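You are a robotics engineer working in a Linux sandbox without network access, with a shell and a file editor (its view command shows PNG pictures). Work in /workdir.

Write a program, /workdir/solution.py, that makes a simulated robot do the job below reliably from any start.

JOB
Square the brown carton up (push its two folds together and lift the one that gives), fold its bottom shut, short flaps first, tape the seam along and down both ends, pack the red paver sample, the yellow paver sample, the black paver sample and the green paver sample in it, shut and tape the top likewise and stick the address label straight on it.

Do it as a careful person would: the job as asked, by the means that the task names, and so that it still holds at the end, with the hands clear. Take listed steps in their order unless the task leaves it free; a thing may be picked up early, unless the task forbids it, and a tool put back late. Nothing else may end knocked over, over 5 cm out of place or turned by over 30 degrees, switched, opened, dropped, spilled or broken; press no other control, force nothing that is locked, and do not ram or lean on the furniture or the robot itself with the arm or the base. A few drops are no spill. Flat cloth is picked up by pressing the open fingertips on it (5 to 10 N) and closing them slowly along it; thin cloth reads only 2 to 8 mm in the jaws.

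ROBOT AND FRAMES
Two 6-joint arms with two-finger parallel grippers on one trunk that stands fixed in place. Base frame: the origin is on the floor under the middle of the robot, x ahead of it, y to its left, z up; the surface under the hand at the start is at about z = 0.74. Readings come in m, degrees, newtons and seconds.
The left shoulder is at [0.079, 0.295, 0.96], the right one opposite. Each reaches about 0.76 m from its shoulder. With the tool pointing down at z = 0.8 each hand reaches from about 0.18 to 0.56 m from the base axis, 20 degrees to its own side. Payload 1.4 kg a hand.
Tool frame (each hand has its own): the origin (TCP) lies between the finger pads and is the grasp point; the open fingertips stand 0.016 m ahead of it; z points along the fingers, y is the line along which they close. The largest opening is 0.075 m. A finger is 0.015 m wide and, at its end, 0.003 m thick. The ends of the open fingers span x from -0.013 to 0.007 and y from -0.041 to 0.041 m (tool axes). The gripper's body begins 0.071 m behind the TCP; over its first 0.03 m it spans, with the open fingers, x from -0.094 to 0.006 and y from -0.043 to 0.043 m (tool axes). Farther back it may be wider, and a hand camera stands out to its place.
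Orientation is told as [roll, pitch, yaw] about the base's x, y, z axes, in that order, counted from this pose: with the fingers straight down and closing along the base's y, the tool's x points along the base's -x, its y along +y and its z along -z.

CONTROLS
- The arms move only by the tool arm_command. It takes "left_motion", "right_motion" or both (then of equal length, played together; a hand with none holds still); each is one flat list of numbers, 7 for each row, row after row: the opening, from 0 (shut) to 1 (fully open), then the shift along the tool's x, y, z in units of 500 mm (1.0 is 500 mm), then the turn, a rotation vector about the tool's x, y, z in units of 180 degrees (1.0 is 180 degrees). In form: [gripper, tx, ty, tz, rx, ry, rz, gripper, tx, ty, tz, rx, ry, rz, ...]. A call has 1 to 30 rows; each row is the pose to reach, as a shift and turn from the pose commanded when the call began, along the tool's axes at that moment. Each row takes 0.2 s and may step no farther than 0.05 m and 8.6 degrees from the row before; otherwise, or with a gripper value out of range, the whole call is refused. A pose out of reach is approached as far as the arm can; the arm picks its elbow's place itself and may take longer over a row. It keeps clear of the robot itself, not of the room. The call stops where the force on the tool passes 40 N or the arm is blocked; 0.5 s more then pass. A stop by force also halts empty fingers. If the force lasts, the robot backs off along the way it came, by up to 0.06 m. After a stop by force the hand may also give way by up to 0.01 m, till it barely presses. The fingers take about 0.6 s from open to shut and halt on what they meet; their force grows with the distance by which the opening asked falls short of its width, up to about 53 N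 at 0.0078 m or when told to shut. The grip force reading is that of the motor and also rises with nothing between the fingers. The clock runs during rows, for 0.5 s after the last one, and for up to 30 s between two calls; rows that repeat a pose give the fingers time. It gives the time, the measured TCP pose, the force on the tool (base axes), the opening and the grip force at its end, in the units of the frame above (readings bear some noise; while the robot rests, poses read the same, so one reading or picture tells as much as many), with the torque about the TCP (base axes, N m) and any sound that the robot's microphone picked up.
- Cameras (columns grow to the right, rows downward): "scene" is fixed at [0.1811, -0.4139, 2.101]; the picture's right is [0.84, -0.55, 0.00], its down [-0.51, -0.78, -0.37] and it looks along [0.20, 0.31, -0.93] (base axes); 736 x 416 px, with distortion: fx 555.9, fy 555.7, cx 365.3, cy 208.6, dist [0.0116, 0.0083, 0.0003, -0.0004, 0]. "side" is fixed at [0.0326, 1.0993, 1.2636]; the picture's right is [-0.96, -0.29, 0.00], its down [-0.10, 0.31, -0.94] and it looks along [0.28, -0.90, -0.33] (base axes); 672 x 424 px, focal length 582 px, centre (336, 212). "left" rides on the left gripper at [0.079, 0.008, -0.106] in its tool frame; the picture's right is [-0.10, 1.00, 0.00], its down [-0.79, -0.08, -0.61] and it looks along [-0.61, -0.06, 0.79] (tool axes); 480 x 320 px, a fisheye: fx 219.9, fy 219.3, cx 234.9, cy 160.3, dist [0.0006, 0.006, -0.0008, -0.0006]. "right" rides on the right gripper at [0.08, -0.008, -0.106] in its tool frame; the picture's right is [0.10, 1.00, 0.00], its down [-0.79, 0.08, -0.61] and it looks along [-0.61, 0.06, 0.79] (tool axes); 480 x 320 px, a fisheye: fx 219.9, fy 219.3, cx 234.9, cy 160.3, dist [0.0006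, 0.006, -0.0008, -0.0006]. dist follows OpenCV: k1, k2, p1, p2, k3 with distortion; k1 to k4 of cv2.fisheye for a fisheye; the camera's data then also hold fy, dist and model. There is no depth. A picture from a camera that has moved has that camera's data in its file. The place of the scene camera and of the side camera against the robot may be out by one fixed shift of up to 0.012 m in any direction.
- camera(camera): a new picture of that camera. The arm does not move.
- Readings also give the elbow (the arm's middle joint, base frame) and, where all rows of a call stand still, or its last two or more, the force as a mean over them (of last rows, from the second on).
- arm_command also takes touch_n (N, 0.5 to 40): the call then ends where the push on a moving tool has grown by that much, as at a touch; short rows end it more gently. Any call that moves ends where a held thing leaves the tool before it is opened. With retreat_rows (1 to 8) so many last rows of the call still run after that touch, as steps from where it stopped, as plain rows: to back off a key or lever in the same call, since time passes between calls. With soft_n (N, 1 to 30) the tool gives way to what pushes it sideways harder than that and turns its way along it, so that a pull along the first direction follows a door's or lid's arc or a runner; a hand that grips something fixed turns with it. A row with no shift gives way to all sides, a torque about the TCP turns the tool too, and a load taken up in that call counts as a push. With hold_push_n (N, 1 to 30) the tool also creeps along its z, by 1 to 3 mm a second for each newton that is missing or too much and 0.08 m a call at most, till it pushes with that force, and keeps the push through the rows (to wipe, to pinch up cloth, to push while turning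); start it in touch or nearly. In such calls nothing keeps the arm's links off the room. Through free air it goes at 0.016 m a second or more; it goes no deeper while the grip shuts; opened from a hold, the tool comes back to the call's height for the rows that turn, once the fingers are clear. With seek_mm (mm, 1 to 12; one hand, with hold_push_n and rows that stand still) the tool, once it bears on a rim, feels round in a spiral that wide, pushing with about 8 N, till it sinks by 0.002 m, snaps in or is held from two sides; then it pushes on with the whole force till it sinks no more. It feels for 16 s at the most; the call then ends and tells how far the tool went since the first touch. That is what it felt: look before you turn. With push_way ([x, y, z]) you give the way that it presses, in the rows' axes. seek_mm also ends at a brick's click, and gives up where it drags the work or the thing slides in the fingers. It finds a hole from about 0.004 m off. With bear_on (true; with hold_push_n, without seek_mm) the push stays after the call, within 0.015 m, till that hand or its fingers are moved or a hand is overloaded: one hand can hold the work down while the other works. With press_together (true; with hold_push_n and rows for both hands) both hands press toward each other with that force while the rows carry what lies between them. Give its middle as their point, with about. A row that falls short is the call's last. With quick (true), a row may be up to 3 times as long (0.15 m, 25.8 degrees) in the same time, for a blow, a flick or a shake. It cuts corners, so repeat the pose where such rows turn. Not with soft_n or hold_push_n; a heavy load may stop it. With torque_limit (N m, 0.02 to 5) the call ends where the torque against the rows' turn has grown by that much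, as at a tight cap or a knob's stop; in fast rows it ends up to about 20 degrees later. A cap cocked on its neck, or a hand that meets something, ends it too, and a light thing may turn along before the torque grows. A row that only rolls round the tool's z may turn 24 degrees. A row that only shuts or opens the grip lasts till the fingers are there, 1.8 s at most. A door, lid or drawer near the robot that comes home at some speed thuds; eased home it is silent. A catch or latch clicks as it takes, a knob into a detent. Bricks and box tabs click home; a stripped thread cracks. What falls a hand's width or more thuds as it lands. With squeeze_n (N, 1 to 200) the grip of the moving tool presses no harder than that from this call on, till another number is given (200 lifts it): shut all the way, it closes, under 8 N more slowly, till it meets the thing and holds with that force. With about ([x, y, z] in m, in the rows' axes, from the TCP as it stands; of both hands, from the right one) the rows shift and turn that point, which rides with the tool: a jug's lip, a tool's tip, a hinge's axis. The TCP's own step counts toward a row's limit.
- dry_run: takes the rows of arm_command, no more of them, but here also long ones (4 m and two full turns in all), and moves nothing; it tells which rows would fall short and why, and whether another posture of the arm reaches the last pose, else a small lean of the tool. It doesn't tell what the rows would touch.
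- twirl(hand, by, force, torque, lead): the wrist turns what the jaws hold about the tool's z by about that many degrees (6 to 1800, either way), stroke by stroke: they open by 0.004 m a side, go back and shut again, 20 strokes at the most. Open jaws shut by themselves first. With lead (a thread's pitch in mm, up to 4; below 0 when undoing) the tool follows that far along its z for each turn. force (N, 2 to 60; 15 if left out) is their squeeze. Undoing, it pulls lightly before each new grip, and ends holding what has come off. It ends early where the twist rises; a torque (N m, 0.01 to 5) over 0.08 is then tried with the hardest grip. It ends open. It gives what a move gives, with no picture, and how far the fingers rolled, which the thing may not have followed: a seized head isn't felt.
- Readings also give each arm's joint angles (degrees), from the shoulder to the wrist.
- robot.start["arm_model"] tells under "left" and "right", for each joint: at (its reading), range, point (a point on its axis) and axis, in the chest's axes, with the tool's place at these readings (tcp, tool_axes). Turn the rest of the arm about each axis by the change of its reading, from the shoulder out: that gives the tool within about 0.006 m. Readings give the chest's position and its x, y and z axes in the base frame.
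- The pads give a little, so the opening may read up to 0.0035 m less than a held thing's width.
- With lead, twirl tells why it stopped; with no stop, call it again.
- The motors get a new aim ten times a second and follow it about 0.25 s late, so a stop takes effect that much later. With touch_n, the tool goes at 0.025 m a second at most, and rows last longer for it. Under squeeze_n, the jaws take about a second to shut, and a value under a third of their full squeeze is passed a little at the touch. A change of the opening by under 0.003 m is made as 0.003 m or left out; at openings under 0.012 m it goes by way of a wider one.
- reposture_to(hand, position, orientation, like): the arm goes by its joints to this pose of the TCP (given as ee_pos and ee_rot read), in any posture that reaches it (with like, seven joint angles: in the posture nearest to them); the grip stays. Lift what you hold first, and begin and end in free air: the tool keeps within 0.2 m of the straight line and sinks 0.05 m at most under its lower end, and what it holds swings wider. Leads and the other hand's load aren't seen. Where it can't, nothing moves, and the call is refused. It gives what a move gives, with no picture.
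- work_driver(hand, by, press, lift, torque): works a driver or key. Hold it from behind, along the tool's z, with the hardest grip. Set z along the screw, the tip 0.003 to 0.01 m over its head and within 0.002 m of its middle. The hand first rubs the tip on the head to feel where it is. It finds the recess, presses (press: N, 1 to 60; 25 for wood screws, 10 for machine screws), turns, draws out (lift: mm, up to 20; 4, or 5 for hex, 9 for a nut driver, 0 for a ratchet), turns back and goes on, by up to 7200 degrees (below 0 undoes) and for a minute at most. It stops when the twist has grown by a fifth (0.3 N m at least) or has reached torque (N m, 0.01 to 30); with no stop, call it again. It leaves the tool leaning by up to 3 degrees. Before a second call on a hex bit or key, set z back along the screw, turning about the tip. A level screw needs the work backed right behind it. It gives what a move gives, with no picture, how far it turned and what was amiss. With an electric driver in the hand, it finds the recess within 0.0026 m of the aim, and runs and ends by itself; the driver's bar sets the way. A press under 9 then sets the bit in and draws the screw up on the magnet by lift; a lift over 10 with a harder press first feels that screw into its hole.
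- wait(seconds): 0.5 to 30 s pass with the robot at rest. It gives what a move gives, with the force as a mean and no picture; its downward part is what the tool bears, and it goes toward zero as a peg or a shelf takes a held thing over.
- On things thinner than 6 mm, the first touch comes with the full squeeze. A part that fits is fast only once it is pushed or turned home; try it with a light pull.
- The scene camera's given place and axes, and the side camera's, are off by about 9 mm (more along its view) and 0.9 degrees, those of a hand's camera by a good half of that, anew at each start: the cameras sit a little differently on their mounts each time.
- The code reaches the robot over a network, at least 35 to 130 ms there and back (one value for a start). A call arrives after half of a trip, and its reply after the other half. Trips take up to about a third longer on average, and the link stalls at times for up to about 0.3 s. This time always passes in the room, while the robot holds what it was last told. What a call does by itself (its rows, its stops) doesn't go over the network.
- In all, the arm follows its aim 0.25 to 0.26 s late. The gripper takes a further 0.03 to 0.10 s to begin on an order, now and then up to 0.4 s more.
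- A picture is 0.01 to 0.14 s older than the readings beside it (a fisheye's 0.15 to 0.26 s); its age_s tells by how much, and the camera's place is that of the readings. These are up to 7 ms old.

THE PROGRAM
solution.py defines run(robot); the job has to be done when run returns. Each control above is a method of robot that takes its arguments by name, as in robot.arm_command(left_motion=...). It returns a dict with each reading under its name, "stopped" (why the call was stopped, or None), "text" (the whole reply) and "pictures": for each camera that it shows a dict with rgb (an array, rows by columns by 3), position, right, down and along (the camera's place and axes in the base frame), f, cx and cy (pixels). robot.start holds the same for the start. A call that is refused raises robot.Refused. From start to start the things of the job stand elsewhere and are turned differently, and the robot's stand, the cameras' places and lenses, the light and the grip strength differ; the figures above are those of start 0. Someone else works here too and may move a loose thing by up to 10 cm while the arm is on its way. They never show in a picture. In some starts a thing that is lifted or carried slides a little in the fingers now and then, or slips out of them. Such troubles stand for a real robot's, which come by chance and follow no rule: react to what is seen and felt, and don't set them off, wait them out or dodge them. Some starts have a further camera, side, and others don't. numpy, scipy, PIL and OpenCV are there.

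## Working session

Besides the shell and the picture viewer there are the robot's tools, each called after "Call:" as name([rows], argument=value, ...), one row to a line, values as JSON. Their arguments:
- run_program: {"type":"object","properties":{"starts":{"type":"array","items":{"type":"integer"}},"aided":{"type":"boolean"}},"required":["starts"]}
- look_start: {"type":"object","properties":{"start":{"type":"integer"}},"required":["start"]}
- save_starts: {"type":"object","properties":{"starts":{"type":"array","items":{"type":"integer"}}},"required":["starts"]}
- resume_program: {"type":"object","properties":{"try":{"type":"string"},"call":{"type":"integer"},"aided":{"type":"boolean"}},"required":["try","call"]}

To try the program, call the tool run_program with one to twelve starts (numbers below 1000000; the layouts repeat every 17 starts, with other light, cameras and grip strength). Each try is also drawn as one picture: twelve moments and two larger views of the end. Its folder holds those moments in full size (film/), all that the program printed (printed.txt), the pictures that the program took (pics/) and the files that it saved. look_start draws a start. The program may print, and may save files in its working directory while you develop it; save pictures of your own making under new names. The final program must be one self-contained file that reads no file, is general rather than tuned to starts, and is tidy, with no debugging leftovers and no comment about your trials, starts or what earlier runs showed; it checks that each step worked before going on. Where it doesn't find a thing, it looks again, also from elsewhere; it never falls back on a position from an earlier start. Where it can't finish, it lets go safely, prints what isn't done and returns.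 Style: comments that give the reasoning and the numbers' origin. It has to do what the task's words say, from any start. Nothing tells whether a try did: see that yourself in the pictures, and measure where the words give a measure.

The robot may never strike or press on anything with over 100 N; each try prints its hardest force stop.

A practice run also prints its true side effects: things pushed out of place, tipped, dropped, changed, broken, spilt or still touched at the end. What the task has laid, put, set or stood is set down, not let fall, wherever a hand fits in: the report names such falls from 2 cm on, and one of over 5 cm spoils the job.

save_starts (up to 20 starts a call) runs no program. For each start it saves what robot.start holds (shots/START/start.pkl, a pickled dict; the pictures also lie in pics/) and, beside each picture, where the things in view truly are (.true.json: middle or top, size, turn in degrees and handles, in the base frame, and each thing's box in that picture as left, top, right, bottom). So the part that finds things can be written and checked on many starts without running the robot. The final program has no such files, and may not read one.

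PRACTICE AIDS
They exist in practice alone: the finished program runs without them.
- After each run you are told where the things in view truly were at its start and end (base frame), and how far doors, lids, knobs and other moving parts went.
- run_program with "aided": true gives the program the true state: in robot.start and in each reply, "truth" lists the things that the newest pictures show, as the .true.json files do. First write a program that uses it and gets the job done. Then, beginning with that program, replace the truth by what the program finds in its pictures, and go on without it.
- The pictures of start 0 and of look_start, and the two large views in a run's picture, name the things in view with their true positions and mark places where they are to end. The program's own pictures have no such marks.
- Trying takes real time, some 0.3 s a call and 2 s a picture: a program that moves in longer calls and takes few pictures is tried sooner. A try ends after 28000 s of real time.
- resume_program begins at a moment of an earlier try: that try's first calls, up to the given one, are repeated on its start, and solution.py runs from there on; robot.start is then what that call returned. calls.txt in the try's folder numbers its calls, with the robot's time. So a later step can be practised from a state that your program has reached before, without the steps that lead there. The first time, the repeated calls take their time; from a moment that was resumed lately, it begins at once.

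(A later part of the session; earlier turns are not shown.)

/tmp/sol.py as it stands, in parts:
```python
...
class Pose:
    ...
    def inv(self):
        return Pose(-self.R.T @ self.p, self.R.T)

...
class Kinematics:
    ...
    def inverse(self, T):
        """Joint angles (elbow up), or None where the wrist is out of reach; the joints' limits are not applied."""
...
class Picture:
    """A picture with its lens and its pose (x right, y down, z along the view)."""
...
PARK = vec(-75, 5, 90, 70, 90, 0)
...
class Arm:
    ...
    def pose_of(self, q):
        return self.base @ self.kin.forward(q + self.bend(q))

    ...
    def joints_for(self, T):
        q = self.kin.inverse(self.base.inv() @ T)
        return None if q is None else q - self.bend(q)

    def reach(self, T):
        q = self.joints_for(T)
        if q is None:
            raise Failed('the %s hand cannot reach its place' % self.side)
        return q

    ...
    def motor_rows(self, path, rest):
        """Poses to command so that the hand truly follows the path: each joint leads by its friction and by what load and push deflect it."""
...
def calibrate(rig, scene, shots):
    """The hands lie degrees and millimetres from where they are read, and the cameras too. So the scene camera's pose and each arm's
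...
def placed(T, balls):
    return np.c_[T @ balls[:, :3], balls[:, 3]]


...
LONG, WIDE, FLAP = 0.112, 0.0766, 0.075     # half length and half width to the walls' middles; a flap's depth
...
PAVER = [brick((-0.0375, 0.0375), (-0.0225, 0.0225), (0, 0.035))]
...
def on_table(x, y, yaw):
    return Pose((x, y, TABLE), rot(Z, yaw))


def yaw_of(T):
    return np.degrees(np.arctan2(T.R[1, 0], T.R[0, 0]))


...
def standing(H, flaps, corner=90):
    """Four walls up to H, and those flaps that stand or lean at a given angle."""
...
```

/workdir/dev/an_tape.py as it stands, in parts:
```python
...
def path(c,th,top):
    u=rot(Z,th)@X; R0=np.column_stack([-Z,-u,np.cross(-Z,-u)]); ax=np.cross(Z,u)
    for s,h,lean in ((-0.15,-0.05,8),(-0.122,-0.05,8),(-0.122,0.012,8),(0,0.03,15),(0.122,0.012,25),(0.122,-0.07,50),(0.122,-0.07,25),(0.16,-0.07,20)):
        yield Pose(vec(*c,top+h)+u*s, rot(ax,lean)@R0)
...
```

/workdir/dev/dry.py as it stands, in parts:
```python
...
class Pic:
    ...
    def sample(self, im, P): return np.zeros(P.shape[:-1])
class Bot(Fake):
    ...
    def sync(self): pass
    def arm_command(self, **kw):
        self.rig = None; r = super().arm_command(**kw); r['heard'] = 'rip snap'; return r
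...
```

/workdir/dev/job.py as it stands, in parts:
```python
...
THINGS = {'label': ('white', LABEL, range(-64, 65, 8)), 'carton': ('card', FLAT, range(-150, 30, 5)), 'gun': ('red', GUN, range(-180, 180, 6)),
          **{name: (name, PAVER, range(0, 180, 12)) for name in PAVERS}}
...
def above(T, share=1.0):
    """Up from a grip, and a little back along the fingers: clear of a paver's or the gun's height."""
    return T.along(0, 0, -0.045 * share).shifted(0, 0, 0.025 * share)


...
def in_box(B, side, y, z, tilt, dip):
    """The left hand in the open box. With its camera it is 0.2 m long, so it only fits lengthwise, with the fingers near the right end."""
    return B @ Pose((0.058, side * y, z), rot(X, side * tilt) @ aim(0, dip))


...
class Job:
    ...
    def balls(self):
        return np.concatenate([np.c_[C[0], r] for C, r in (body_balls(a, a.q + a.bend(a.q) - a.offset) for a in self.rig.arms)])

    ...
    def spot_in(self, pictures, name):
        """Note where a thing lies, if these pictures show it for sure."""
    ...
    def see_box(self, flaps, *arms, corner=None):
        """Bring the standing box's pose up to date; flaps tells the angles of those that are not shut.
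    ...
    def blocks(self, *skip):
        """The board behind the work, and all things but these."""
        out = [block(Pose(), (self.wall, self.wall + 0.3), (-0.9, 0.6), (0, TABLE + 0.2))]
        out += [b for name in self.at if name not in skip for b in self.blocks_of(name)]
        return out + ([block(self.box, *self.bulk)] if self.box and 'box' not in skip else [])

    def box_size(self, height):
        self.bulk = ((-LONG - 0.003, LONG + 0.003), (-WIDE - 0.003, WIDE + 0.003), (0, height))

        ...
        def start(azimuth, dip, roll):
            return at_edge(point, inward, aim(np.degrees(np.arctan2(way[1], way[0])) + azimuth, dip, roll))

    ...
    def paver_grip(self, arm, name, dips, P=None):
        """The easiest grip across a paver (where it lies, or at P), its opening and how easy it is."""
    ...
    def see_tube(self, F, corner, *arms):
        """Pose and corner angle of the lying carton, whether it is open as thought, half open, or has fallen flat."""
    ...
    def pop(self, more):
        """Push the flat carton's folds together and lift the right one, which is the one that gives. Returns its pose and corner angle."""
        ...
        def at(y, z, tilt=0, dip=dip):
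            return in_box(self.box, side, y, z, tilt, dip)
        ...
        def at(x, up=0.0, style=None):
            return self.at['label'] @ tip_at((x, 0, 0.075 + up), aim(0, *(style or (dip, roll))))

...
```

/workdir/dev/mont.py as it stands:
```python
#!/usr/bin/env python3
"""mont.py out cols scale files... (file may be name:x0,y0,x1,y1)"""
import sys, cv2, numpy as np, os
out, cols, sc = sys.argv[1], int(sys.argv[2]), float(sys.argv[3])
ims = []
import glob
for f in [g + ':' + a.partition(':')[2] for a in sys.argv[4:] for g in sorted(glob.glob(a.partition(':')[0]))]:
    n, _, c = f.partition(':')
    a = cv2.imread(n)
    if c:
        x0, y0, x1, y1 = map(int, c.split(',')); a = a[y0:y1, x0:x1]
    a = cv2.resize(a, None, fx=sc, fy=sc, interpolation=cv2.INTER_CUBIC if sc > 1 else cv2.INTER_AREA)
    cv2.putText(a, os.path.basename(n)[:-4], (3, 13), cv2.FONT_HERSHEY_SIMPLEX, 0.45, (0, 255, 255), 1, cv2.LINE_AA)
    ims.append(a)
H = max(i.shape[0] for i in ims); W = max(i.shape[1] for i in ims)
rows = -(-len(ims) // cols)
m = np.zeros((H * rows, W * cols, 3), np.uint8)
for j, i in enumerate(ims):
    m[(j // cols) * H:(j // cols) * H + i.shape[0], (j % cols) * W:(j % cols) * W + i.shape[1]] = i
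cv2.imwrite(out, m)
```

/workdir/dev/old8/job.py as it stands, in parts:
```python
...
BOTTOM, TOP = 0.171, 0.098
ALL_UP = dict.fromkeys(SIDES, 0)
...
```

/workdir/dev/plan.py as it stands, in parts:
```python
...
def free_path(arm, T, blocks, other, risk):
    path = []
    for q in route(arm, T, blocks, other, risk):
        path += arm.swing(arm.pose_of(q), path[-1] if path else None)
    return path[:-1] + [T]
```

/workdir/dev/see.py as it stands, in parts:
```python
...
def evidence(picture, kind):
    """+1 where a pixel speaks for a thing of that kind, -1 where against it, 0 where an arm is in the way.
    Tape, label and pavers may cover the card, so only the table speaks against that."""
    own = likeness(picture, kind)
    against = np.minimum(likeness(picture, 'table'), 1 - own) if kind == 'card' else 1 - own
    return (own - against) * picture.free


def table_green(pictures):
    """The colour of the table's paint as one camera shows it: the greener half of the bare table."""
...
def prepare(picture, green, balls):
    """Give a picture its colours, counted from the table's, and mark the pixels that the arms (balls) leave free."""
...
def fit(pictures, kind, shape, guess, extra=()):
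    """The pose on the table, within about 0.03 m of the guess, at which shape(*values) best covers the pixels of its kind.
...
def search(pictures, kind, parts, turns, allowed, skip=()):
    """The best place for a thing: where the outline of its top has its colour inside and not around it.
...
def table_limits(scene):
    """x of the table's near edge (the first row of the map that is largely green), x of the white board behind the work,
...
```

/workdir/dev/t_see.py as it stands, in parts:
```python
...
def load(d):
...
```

```bash
cd /workdir/dev; cat > off.py <<'EOF'
"""Offline replay of a clean run's pictures."""
import sys, pickle, json, glob, os; sys.path.insert(0, '/workdir/dev')
from job import *
f = lambda T: '(%.3f %.3f %.0f)' % (*T.p[:2], yaw_of(T))
class Bot: pass
class Off:
    def __init__(self, run, start):
        self.D = '/workdir/runs/%s_start%d/pics/' % (run, start)
        self.files = {int(os.path.basename(n)[:3]): n[:-4] for n in glob.glob(self.D + '*.png') if not os.path.basename(n).startswith('000')}
        cache = '/workdir/dev/off_%s_%d.pkl' % (run, start)
        if os.path.exists(cache):
            self.j, self.M = pickle.load(open(cache, 'rb')); return
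        b = Bot(); b.start = pickle.load(open('/workdir/shots/%d/start.pkl' % start, 'rb'))
        self.j = j = Job(b); j.rig.robot = None
        self.M = {a.side: a.motor.inv() @ Picture(b.start['pictures'][a.side]).pose for a in j.rig.arms}
        for a in j.rig.arms: a.mount = self.M[a.side]; a.q = PARK.copy()
        ns = sorted(self.files)[:19]
        taken = []
        for n in ns:
            p, c = self.raw(n); taken.append((p, c, j.balls()))
        shots = {c: [p for p, camera, _ in taken if camera == c] for c in ('scene', 'left', 'right')}
        print('calibrate', calibrate(j.rig, shots['scene'][0], {a: shots[a.side] for a in j.rig.arms}))
        j.green = {c: table_green(pictures) for c, pictures in shots.items()}
        scene, *_ = [prepare(p, j.green[camera], balls) for p, camera, balls in taken]
        j.edge, j.wall, j.end = table_limits(scene)
        for name in THINGS:
            print(name, j.spot_in([scene] + (shots['right'] if name == 'gun' else []), name), name in j.at and f(j.at[name]))
        pickle.dump((j, self.M), open(cache, 'wb'))
    def raw(self, n):
        d = self.files[n]; c = d.split('_')[-1]; rig = self.j.rig
        p = Picture(dict(json.load(open(d + '.json')), rgb=cv2.imread(d + '.png')[..., ::-1].copy()))
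        for a in rig.arms:
            if a.side == c:
                p.q = a.q = a.kin.inverse(p.pose @ self.M[c].inv()); p.pose = a.pose_of(p.q) @ a.mount; a.goal = a.at
        if c == 'scene' and rig.scene_pose: p.pose = rig.scene_pose
        return p, c
    def pics(self, *ns):
        ps = [self.raw(n) for n in ns]
        return [prepare(p, self.j.green[c], self.j.balls()) for p, c in ps]
    def park(self):
        for a in self.j.rig.arms: a.q = PARK.copy(); a.goal = a.at
if __name__ == '__main__':
    for s in sys.argv[2:]:
        o = Off(sys.argv[1], int(s)); print(s, o.j.edge, o.j.wall, o.j.end)
EOF
(python off.py 097 163 165 > o1.txt 2>&1 &  python off.py 097 169 173 > o2.txt 2>&1; wait); cat o1.txt o2.txt; grep -n "def lying" -A22 shape.py
```

```text
calibrate 9
label True (0.536 0.086 3)
carton True (0.350 -0.131 -76)
gun True (0.570 -0.575 -13)
red True (0.303 0.092 30)
yellow True (0.443 0.193 47)
black True (0.431 0.086 110)
green True (0.408 0.291 103)
163 0.18000000000000005 0.6480000000000005 0.4500000000000008
calibrate 9
label True (0.629 0.181 0)
carton True (0.510 -0.067 -90)
gun True (0.685 -0.493 10)
red True (0.378 0.090 41)
yellow True (0.359 0.259 101)
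black True (0.475 0.118 115)
green True (0.480 0.250 131)
165 0.3200000000000002 0.8040000000000006 0.4660000000000008
calibrate 9
label True (0.564 0.055 -27)
carton True (0.486 -0.185 -121)
gun True (0.638 -0.487 29)
red True (0.299 0.005 53)
yellow True (0.318 0.225 9)
black True (0.423 0.022 105)
green True (0.412 0.221 82)
169 0.21600000000000008 0.7120000000000005 0.3700000000000007
calibrate 8
label True (0.530 0.141 -23)
carton True (0.376 -0.110 -6)
gun True (0.580 -0.510 14)
red True (0.395 0.197 111)
yellow True (0.283 0.104 25)
black True (0.299 0.278 71)
green True (0.380 0.078 86)
173 0.16800000000000004 0.6440000000000005 0.40600000000000075
```

```bash
cd /workdir; python dev/mont.py v/a.png 4 0.62 "runs/097_start165/pics/29[046]_*.png" "runs/097_start165/pics/297_left.png" "runs/097_start165/pics/3*.png" "runs/097_start169/pics/3[789]*.png"; python dev/mont.py v/b.png 4 0.62 "runs/097_start173/pics/35[0-9]_*.png" "runs/097_start173/pics/36[1-5]_*.png"; sed -n 268,292p runs/097_start165/calls.txt | tr '\n' ';' | sed 's/arm_command/A/g'; echo; sed -n 345,373p runs/097_start169/calls.txt | tr '\n' ';' | sed 's/arm_command/A/g'
```

```text
268 549.7 s A;269 551.1 s A;270 552.6 s A;271 554.5 s A;272 555.9 s A;273 557.4 s A;274 559.0 s A;275 560.9 s A;276 561.0 s camera;277 562.5 s A;278 564.1 s A;279 565.6 s A;280 568.0 s A;281 569.5 s A;282 571.3 s A;283 571.5 s camera;284 571.7 s camera;285 573.0 s A;286 574.2 s A;287 575.9 s A;288 580.6 s A;289 581.8 s A;290 583.2 s A;291 584.9 s A;292 586.3 s A;
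345 704.2 s camera;346 709.0 s A;347 709.1 s camera;348 709.2 s camera;349 710.8 s A;350 712.3 s A;351 713.7 s A;352 715.5 s A;353 716.9 s A;354 718.3 s A;355 720.0 s A;356 722.0 s A;357 722.1 s camera;358 723.5 s A;359 724.9 s A;360 726.3 s A;361 728.7 s A;362 730.1 s A;363 732.0 s A;364 732.1 s camera;365 732.2 s camera;366 733.9 s A;367 735.1 s A;368 736.7 s A;369 741.1 s A;370 742.3 s A;371 743.8 s A;372 745.4 s A;373 746.9 s A;
```

View /workdir/v/a.png

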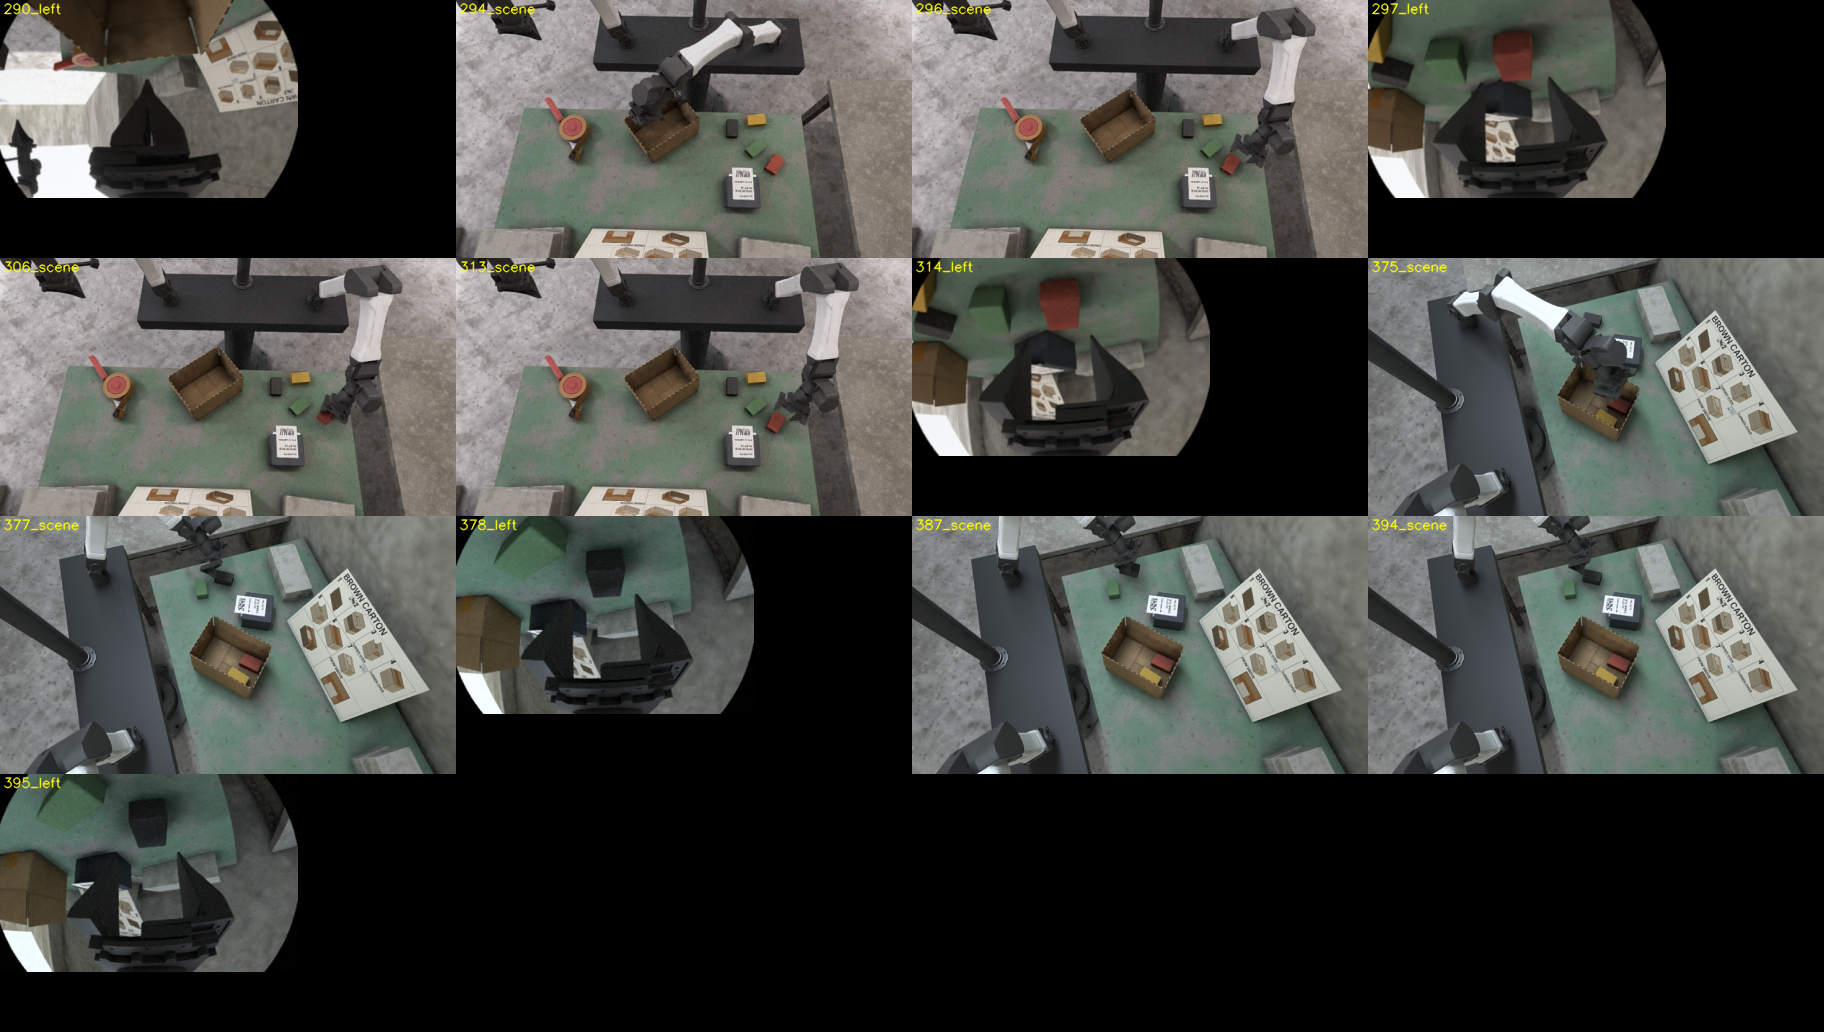

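View /workdir/v/b.png

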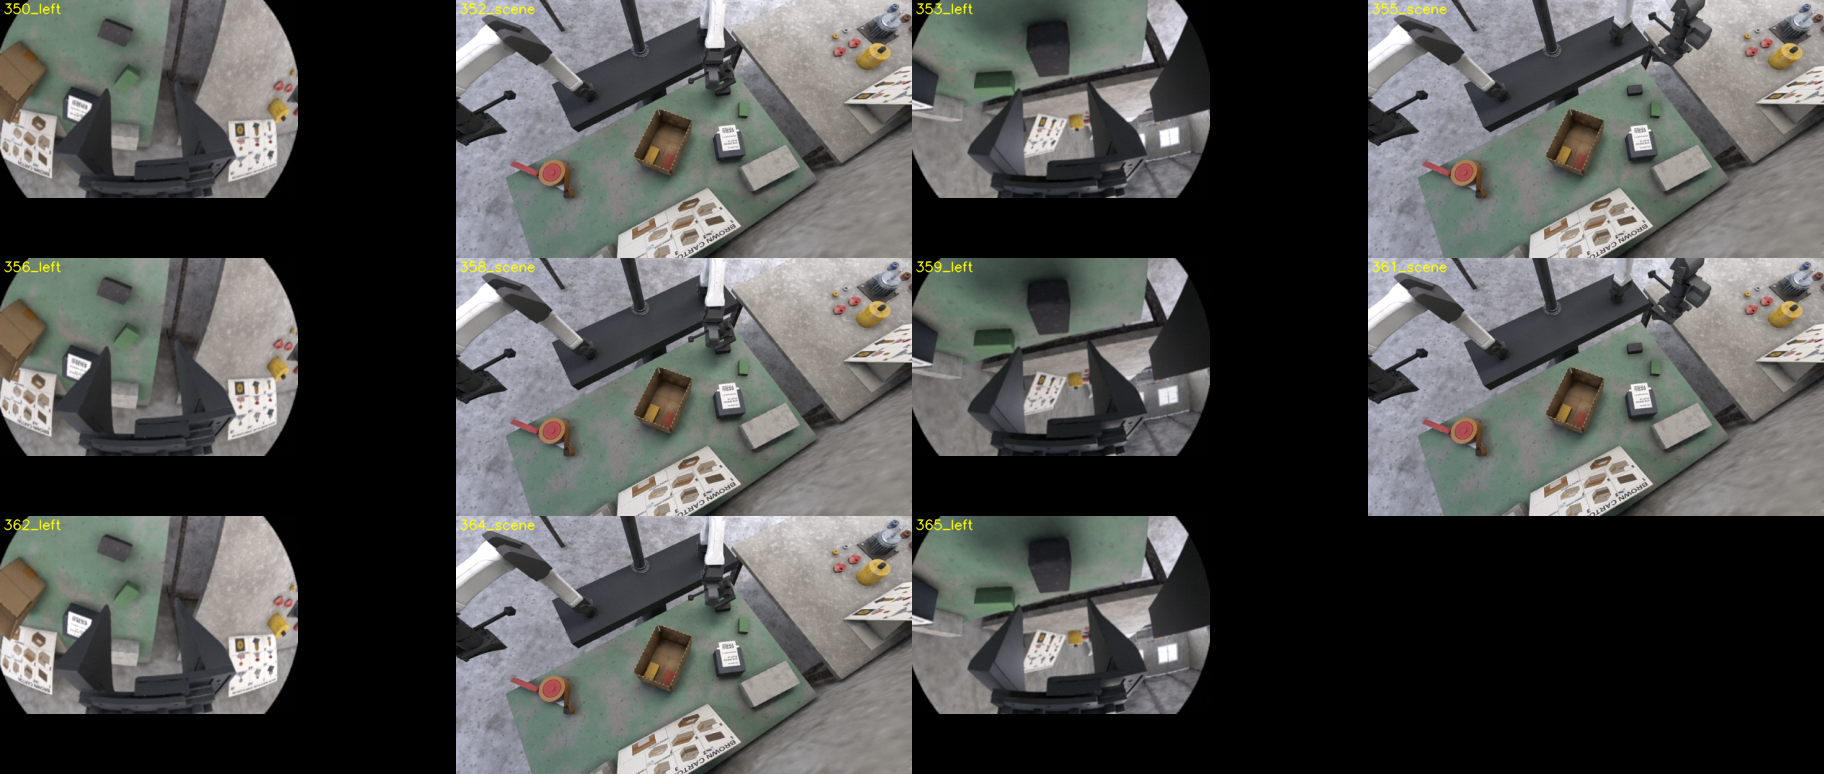

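```bash
cd /workdir/dev; cat plan.py | sed -n 1,200p; grep -n "def lying" -A20 flaps.py
```

```text
from shape import *

PLATFORM = (Pose((0.02, 0, 0.70)), vec(0.15, 0.6, 0.20))        # the stand that carries the arms


def body_balls(arm, Q):
    """Centres (postures x balls x 3) and radii of the hand, its load and the two long links."""
    p, R, P, _ = arm.kin.chain(np.atleast_2d(Q) + arm.offset)
    hand = np.r_[hand_balls(arm.opening * 0.075), arm.carried]
    t = np.linspace(0.15, 1, 6)[:, None]
    links = [P[:, [i]] + t * (P[:, [i + 1]] - P[:, [i]]) for i in (1, 2)]
    centres = np.concatenate([p[:, None] + hand[:, :3] @ R.transpose(0, 2, 1), *links], 1)
    return arm.base @ centres, np.r_[hand[:, 3], [0.042] * 12]


def apart(arm, Q, other, P):
    """Room between the arms in postures Q and P (one, or as many), beyond the 0.144 m between links that the robot's own guard insists on."""
    (C, r), (D, s) = body_balls(arm, Q), body_balls(other, P)
    r, s = (np.r_[x[:-12] + 0.01, [0.072] * 12] for x in (r, s))
    d2 = (C * C).sum(-1)[..., None] + (D * D).sum(-1)[:, None] - 2 * C @ D.transpose(0, 2, 1)
    return (np.sqrt(np.maximum(d2, 0)) - s - r[:, None]).min((1, 2))


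def clearance(arm, Q, blocks, other=None, floor=True):
    """For each posture, the gap to the table, the blocks and the other arm. Without floor, the fingers may touch the table."""
    C, r = body_balls(arm, Q)
    gap = C[..., 2] - TABLE + (0 if floor else 0.05 * (r < 0.01) + 0.01)
    for T, half in blocks + [PLATFORM]:
        gap = np.minimum(gap, from_block(C, T, half))
    gap = (gap - r).min(-1)
    return np.minimum(gap, apart(arm, Q, other, other.q)) if other else gap


def ease(arm, poses, blocks, margin=20.0, room=0.025):
    """1 where the arm has its margin to the joint limits and room to the blocks at all poses; below 0 where it cannot be there."""
    Q = [arm.kin.inverse(arm.base.inv() @ T) for T in poses]
    if any(q is None for q in Q):
        return -9.0
    Q = np.array(Q) - arm.offset
    joints = arm.kin.room(Q).min() / margin
    return min(joints, 1.0, clearance(arm, Q, blocks, floor=False).min() / room) if joints > 0 else joints


def route(arm, T, blocks, other, risk, room=0.028):
    """Joint-space corners of a way to T that keeps room from everything, less only near its two ends. A fast hand trails by up to 0.02 m.
    With a load, each stretch of the way counts longer by the risk(arm, points) of a fall from there."""
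    q0, q1 = arm.reach(arm.goal), arm.reach(T)
    ends = clearance(arm, [q0, q1], blocks, other)
    ends = np.minimum(0.7 * ends, ends) - 0.002
    levers = np.radians(vec(0.4, 0.45, 0.35, 0.25, 0.2, 0.1))       # metres that a degree of each joint moves the hand

    def far(a, b):
        return np.linalg.norm((a - b) * levers, axis=-1)

    def free(a, b):
        Q = np.linspace(a, b, int(far(a, b) / 0.012) + 2)
        need = np.minimum(room, np.minimum(ends[0] + 0.15 * far(Q, q0), ends[1] + 0.15 * far(Q, q1)))
        return (clearance(arm, Q, blocks, other) >= need).all()

    def cost(a, b):
        if not arm.load[0]:
            return far(a, b)
        Q = np.linspace(a, b, 10, axis=-2)
        p, R, _, _ = arm.kin.chain(Q.reshape(-1, 6) + arm.offset)
        return far(a, b) * (1 + risk(arm, arm.base @ (p + R @ arm.load[1])).reshape(Q.shape[:-1]).mean(-1))

    direct = free(q0, q1)
    if direct and cost(q0, q1) < 1.2 * far(q0, q1) + 0.01:
        return [q1]
    # Corners to try: the two ends lifted or drawn back, the straight way with the shoulder raised, and random postures round it.
    backed = [arm.joints_for(E.along(0, 0, -back).shifted(0, 0, up)) for E in (arm.goal, T) for back in (0, 0.06) for up in (0.06, 0.12, 0.2)]
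    backed = [q for q in backed if q is not None] + [q - lift * np.eye(6)[1] for q in np.linspace(q0, q1, 7) for lift in (10, 20, 32)]
    rng, n = np.random.default_rng(0), 900
    V = q0 + np.clip(rng.uniform(-0.3, 1.3, (n, 1)), 0, 1) * (q1 - q0) + rng.normal(0, 1, (n, 6)) * rng.choice([6, 12, 25], (n, 1))
    V = np.concatenate([np.reshape(backed, (-1, 6)), V])
    keep = (arm.kin.room(V) > 4) & (clearance(arm, V, blocks, other) > room)
    rank = (cost(V, q0) + cost(V, q1)) * (np.arange(len(V)) >= len(backed))
    V = V[keep][np.argsort(rank[keep])][:150]
    outs, ins = (np.reshape([v for v in V if free(q, v)], (-1, 6)) for q in (q0, q1))
    total = cost(q0, outs)[:, None] + cost(outs[:, None], ins) + cost(ins, q1)
    order = np.argsort(total, axis=None)
    for i, j in (divmod(k, len(ins)) for k in (*order[:150], *order[150::9])):
        if direct and total[i, j] > cost(q0, q1):
            break
        if free(outs[i], ins[j]):
            return [outs[i], ins[j], q1] if far(outs[i], ins[j]) else [outs[i], q1]
    if direct:
        return [q1]
    if room > 0.012:
        return route(arm, T, blocks, other, risk, room / 2)
    raise Failed('the %s hand finds no free way' % arm.side)


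def free_path(arm, T, blocks, other, risk):
    path = []
    for q in route(arm, T, blocks, other, risk):
        path += arm.swing(arm.pose_of(q), path[-1] if path else None)
    return path[:-1] + [T]
56:def lying(corner):
57-    """The opened carton on its wall, in the flat carton's frame; corner is the angle at its left fold."""
58-    a = np.radians(np.clip(corner, 2, 110))
59-    floor = brick((-LONG, LONG), (-0.124, 0.124), (0,))
60-    return [np.r_[floor, floor + 2 * WIDE * vec(np.cos(a), 0, np.sin(a))]]
61-
62-
63-def standing(H, flaps, corner=90):
64-    """Four walls up to H, and those flaps that stand or lean at a given angle."""
65-    skew = np.array([[1, 0, 0], [np.cos(np.radians(corner)), np.sin(np.radians(corner)), 0], [0, 0, 1]])
66-    parts = []
67-    for side, turn in SIDES.items():
68-        out, across = (LONG, WIDE) if turn % 180 == 0 else (WIDE, LONG)
69-        R = rot(Z, turn)
70-        parts.append(brick((out - 0.0015, out + 0.0015), (-across, across), (0, H)) @ R.T)
71-        if side in flaps:
72-            parts.append(hinge(side, flaps[side], H) @ (brick((-0.0015, 0.0015), (0.003 - across, across - 0.003), (0, FLAP)) @ R.T))
73-    return [p @ skew for p in (parts if flaps else [np.concatenate(parts)])]
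```

```bash
cd /workdir/dev; cat > d1.py <<'EOF'
from off import *
import traceback
for s, ns, name, guess in ((165, (296, 297, 306), 'red', (0.546, 0.313, -33)), (169, (377, 378, 387), 'black', (0.52, 0.239, 0))):
    o = Off('097', s); j = o.j; L, R = j.rig.arms; o.park()
    j.at.pop('carton'); j.at.pop('gun')
    j.at[name] = on_table(*guess)
    ps = o.pics(*ns[:2]); print(s, j.spot_in(ps, name), f(j.at[name]), L.q.round())
    j.H = TOP; j.box_size(TOP + FLAP)
    sc = o.pics(ns[2])
    j.box = search(sc, 'card', standing(TOP, ALL_UP, 90), range(-70, -40, 3), lambda xy: np.linalg.norm(xy - (0.41, -0.115), axis=-1) < 0.05)
    j.look = lambda *a: sc
    j.see_box(ALL_UP); j.see_box(ALL_UP); print('box', f(j.box))
    for z, d in ((0.225, 46), (0.215, 46), (0.17, 50), (0.135, 52)):
        q = L.joints_for(in_box(j.box, 1, 0, z, 0, d)); print(z, q if q is None else q.round())
    grip, op, sc_ = j.paver_grip(L, name, (52, 60, 68)); print('grip', op, sc_)
    L.goal = above(j.at[name] @ grip); L.q = L.reach(L.goal); print(L.q.round())
    L.load, L.carried = (0.27, 0 * Z), placed(grip.inv(), np.array([(x, 0, 0.0175, 0.03) for x in (-0.02, 0.02)])); j.held[L] = name, grip; j.at.pop(name); L.opening = 0
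    try:
        p = free_path(L, in_box(j.box, 1, 0, 0.225, 0, 46), j.blocks(), R, j.risk); print(len(p)); L.motor_rows(p, 2)
    except Failed: traceback.print_exc()
EOF
cat > d2.py <<'EOF'
from off import *
import job
o = Off('097', 173); j = o.j; o.park(); j.at.pop('carton')
for n in (352, 355, 358):
    ps = o.pics(n, n + 1); b = j.at['black']
    print(n, [round(float(p.sample(p.free, (b @ np.concatenate(PAVER))[None]).mean()), 2) for p in ps], j.spot_in(ps, 'black'), f(j.at['black']))
    r = fit(ps, 'black', lambda: PAVER, b); print('  fit', f(r.pose), r.share, r.area)
    r = fit(ps[1:], 'black', lambda: PAVER, b); print('  fit hand', f(r.pose), r.share, r.area)
    if n == 352:
        p = ps[1]; cv2.imwrite('/workdir/v/a.png', np.hstack([p.rgb[..., ::-1], np.dstack([np.uint8(127 + 127 * evidence(p, 'black'))] * 3)]))
        print(p.colour[50:100:12, 205:240:12].round(2).tolist())
o = Off('097', 163); j = o.j; o.park()
j.at['carton'] = on_table(0.424, -0.179, -101)
ps = o.pics(120, 121, 122); print(j.spot_in(ps, 'carton'), f(j.at['carton'])); F = j.at['carton']
for ns, c in (((129, 130), 32), ((140, 141), 80), ((151, 152), 80), ((162, 163), 80)):
    if c == 80: o.park()
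    ps = o.pics(*ns); j.look = lambda *a: ps
    F, a = j.see_tube(F, c); print(ns, f(F), a)
EOF
(python d1.py > o1.txt 2>&1 & python d2.py > o2.txt 2>&1; wait); cat o1.txt o2.txt
```

```text
Traceback (most recent call last):
  File "/workdir/dev/d1.py", line 19, in <module>
    p = free_path(L, in_box(j.box, 1, 0, 0.225, 0, 46), j.blocks(), R, j.risk); print(len(p)); L.motor_rows(p, 2)
  File "/workdir/dev/plan.py", line 96, in free_path
    for q in route(arm, T, blocks, other, risk):
             ~~~~~^^^^^^^^^^^^^^^^^^^^^^^^^^^^^
  File "/workdir/dev/plan.py", line 47, in route
    q0, q1 = arm.reach(arm.goal), arm.reach(T)
                                  ~~~~~~~~~^^^
  File "/workdir/dev/core.py", line 127, in reach
    raise Failed('the %s hand cannot reach its place' % self.side)
core.Failed: the left hand cannot reach its place
Traceback (most recent call last):
  File "/workdir/dev/d1.py", line 19, in <module>
    p = free_path(L, in_box(j.box, 1, 0, 0.225, 0, 46), j.blocks(), R, j.risk); print(len(p)); L.motor_rows(p, 2)
  File "/workdir/dev/plan.py", line 96, in free_path
    for q in route(arm, T, blocks, other, risk):
             ~~~~~^^^^^^^^^^^^^^^^^^^^^^^^^^^^^
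  File "/workdir/dev/plan.py", line 47, in route
    q0, q1 = arm.reach(arm.goal), arm.reach(T)
                                  ~~~~~~~~~^^^
  File "/workdir/dev/core.py", line 127, in reach
    raise Failed('the %s hand cannot reach its place' % self.side)
core.Failed: the left hand cannot reach its place
165 True (0.544 0.320 -34) [-10.  36. 100.  19.  62. -40.]
box (0.424 -0.122 -52)
0.225 None
0.215 [48. 61. 27. 50. 85. -3.]
0.17 [48. 66. 25. 51. 85. -3.]
0.135 [48. 68. 28. 48. 85. -3.]
grip 0.9 0.8960000000000001
[-10.  35. 100.  18.  63. -37.]
169 True (0.519 0.246 -33) [  2.  27. 115.   7.  72. -24.]
box (0.423 -0.131 -48)
0.225 None
0.215 None
0.17 None
0.135 None
grip 0.9 0.8960000000000001
[  2.  28. 112.   8.  72. -24.]
352 [0.46, 1.0] False (0.299 0.278 71)
  fit (0.299 0.282 72) 0.52001816 0.00016765081420755816
  fit hand (0.316 0.317 70) 0.8272575 0.0012850010761526205
[[[-1.2599999904632568, -0.17000000178813934, -0.14000000059604645], [-1.2999999523162842, -0.20000000298023224, -0.09000000357627869], [-1.25, -0.1899999976158142, -0.10999999940395355]], [[-1.2799999713897705, -0.14000000059604645, -0.09000000357627869], [-1.2599999904632568, -0.17000000178813934, -0.14000000059604645], [-1.2899999618530273, -0.17000000178813934, -0.09000000357627869]], [[-0.8500000238418579, -0.20000000298023224, -0.07999999821186066], [-0.8299999833106995, -0.20000000298023224, -0.07999999821186066], [-0.8799999952316284, -0.1899999976158142, -0.07000000029802322]], [[-0.6899999976158142, -0.18000000715255737, -0.0], [-0.7300000190734863, -0.17000000178813934, -0.019999999552965164], [-0.6200000047683716, -0.18000000715255737, -0.0]], [[-0.6499999761581421, -0.18000000715255737, -0.019999999552965164], [-0.6200000047683716, -0.20999999344348907, -0.0], [-0.6200000047683716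, -0.20999999344348907, -0.0]]]
355 [1.0, 1.0] True (0.300 0.276 68)
  fit (0.300 0.276 68) 0.80297077 0.004759257903234701
  fit hand (0.301 0.276 69) 0.91739017 0.0032189831733242767
358 [0.5, 1.0] False (0.300 0.276 68)
  fit (0.298 0.282 73) 0.53248465 0.0002657983630044265
  fit hand (0.316 0.317 69) 0.82640153 0.0012538845616943694
True (0.414 -0.234 -100)
(129, 130) (0.421 -0.215 -98) 25.338544232743992
(140, 141) (0.423 -0.208 -100) 27.833266621464542
(151, 152) (0.424 -0.203 -100) 27.639373128858505
(162, 163) (0.425 -0.197 -100) 27.44918150974582
```

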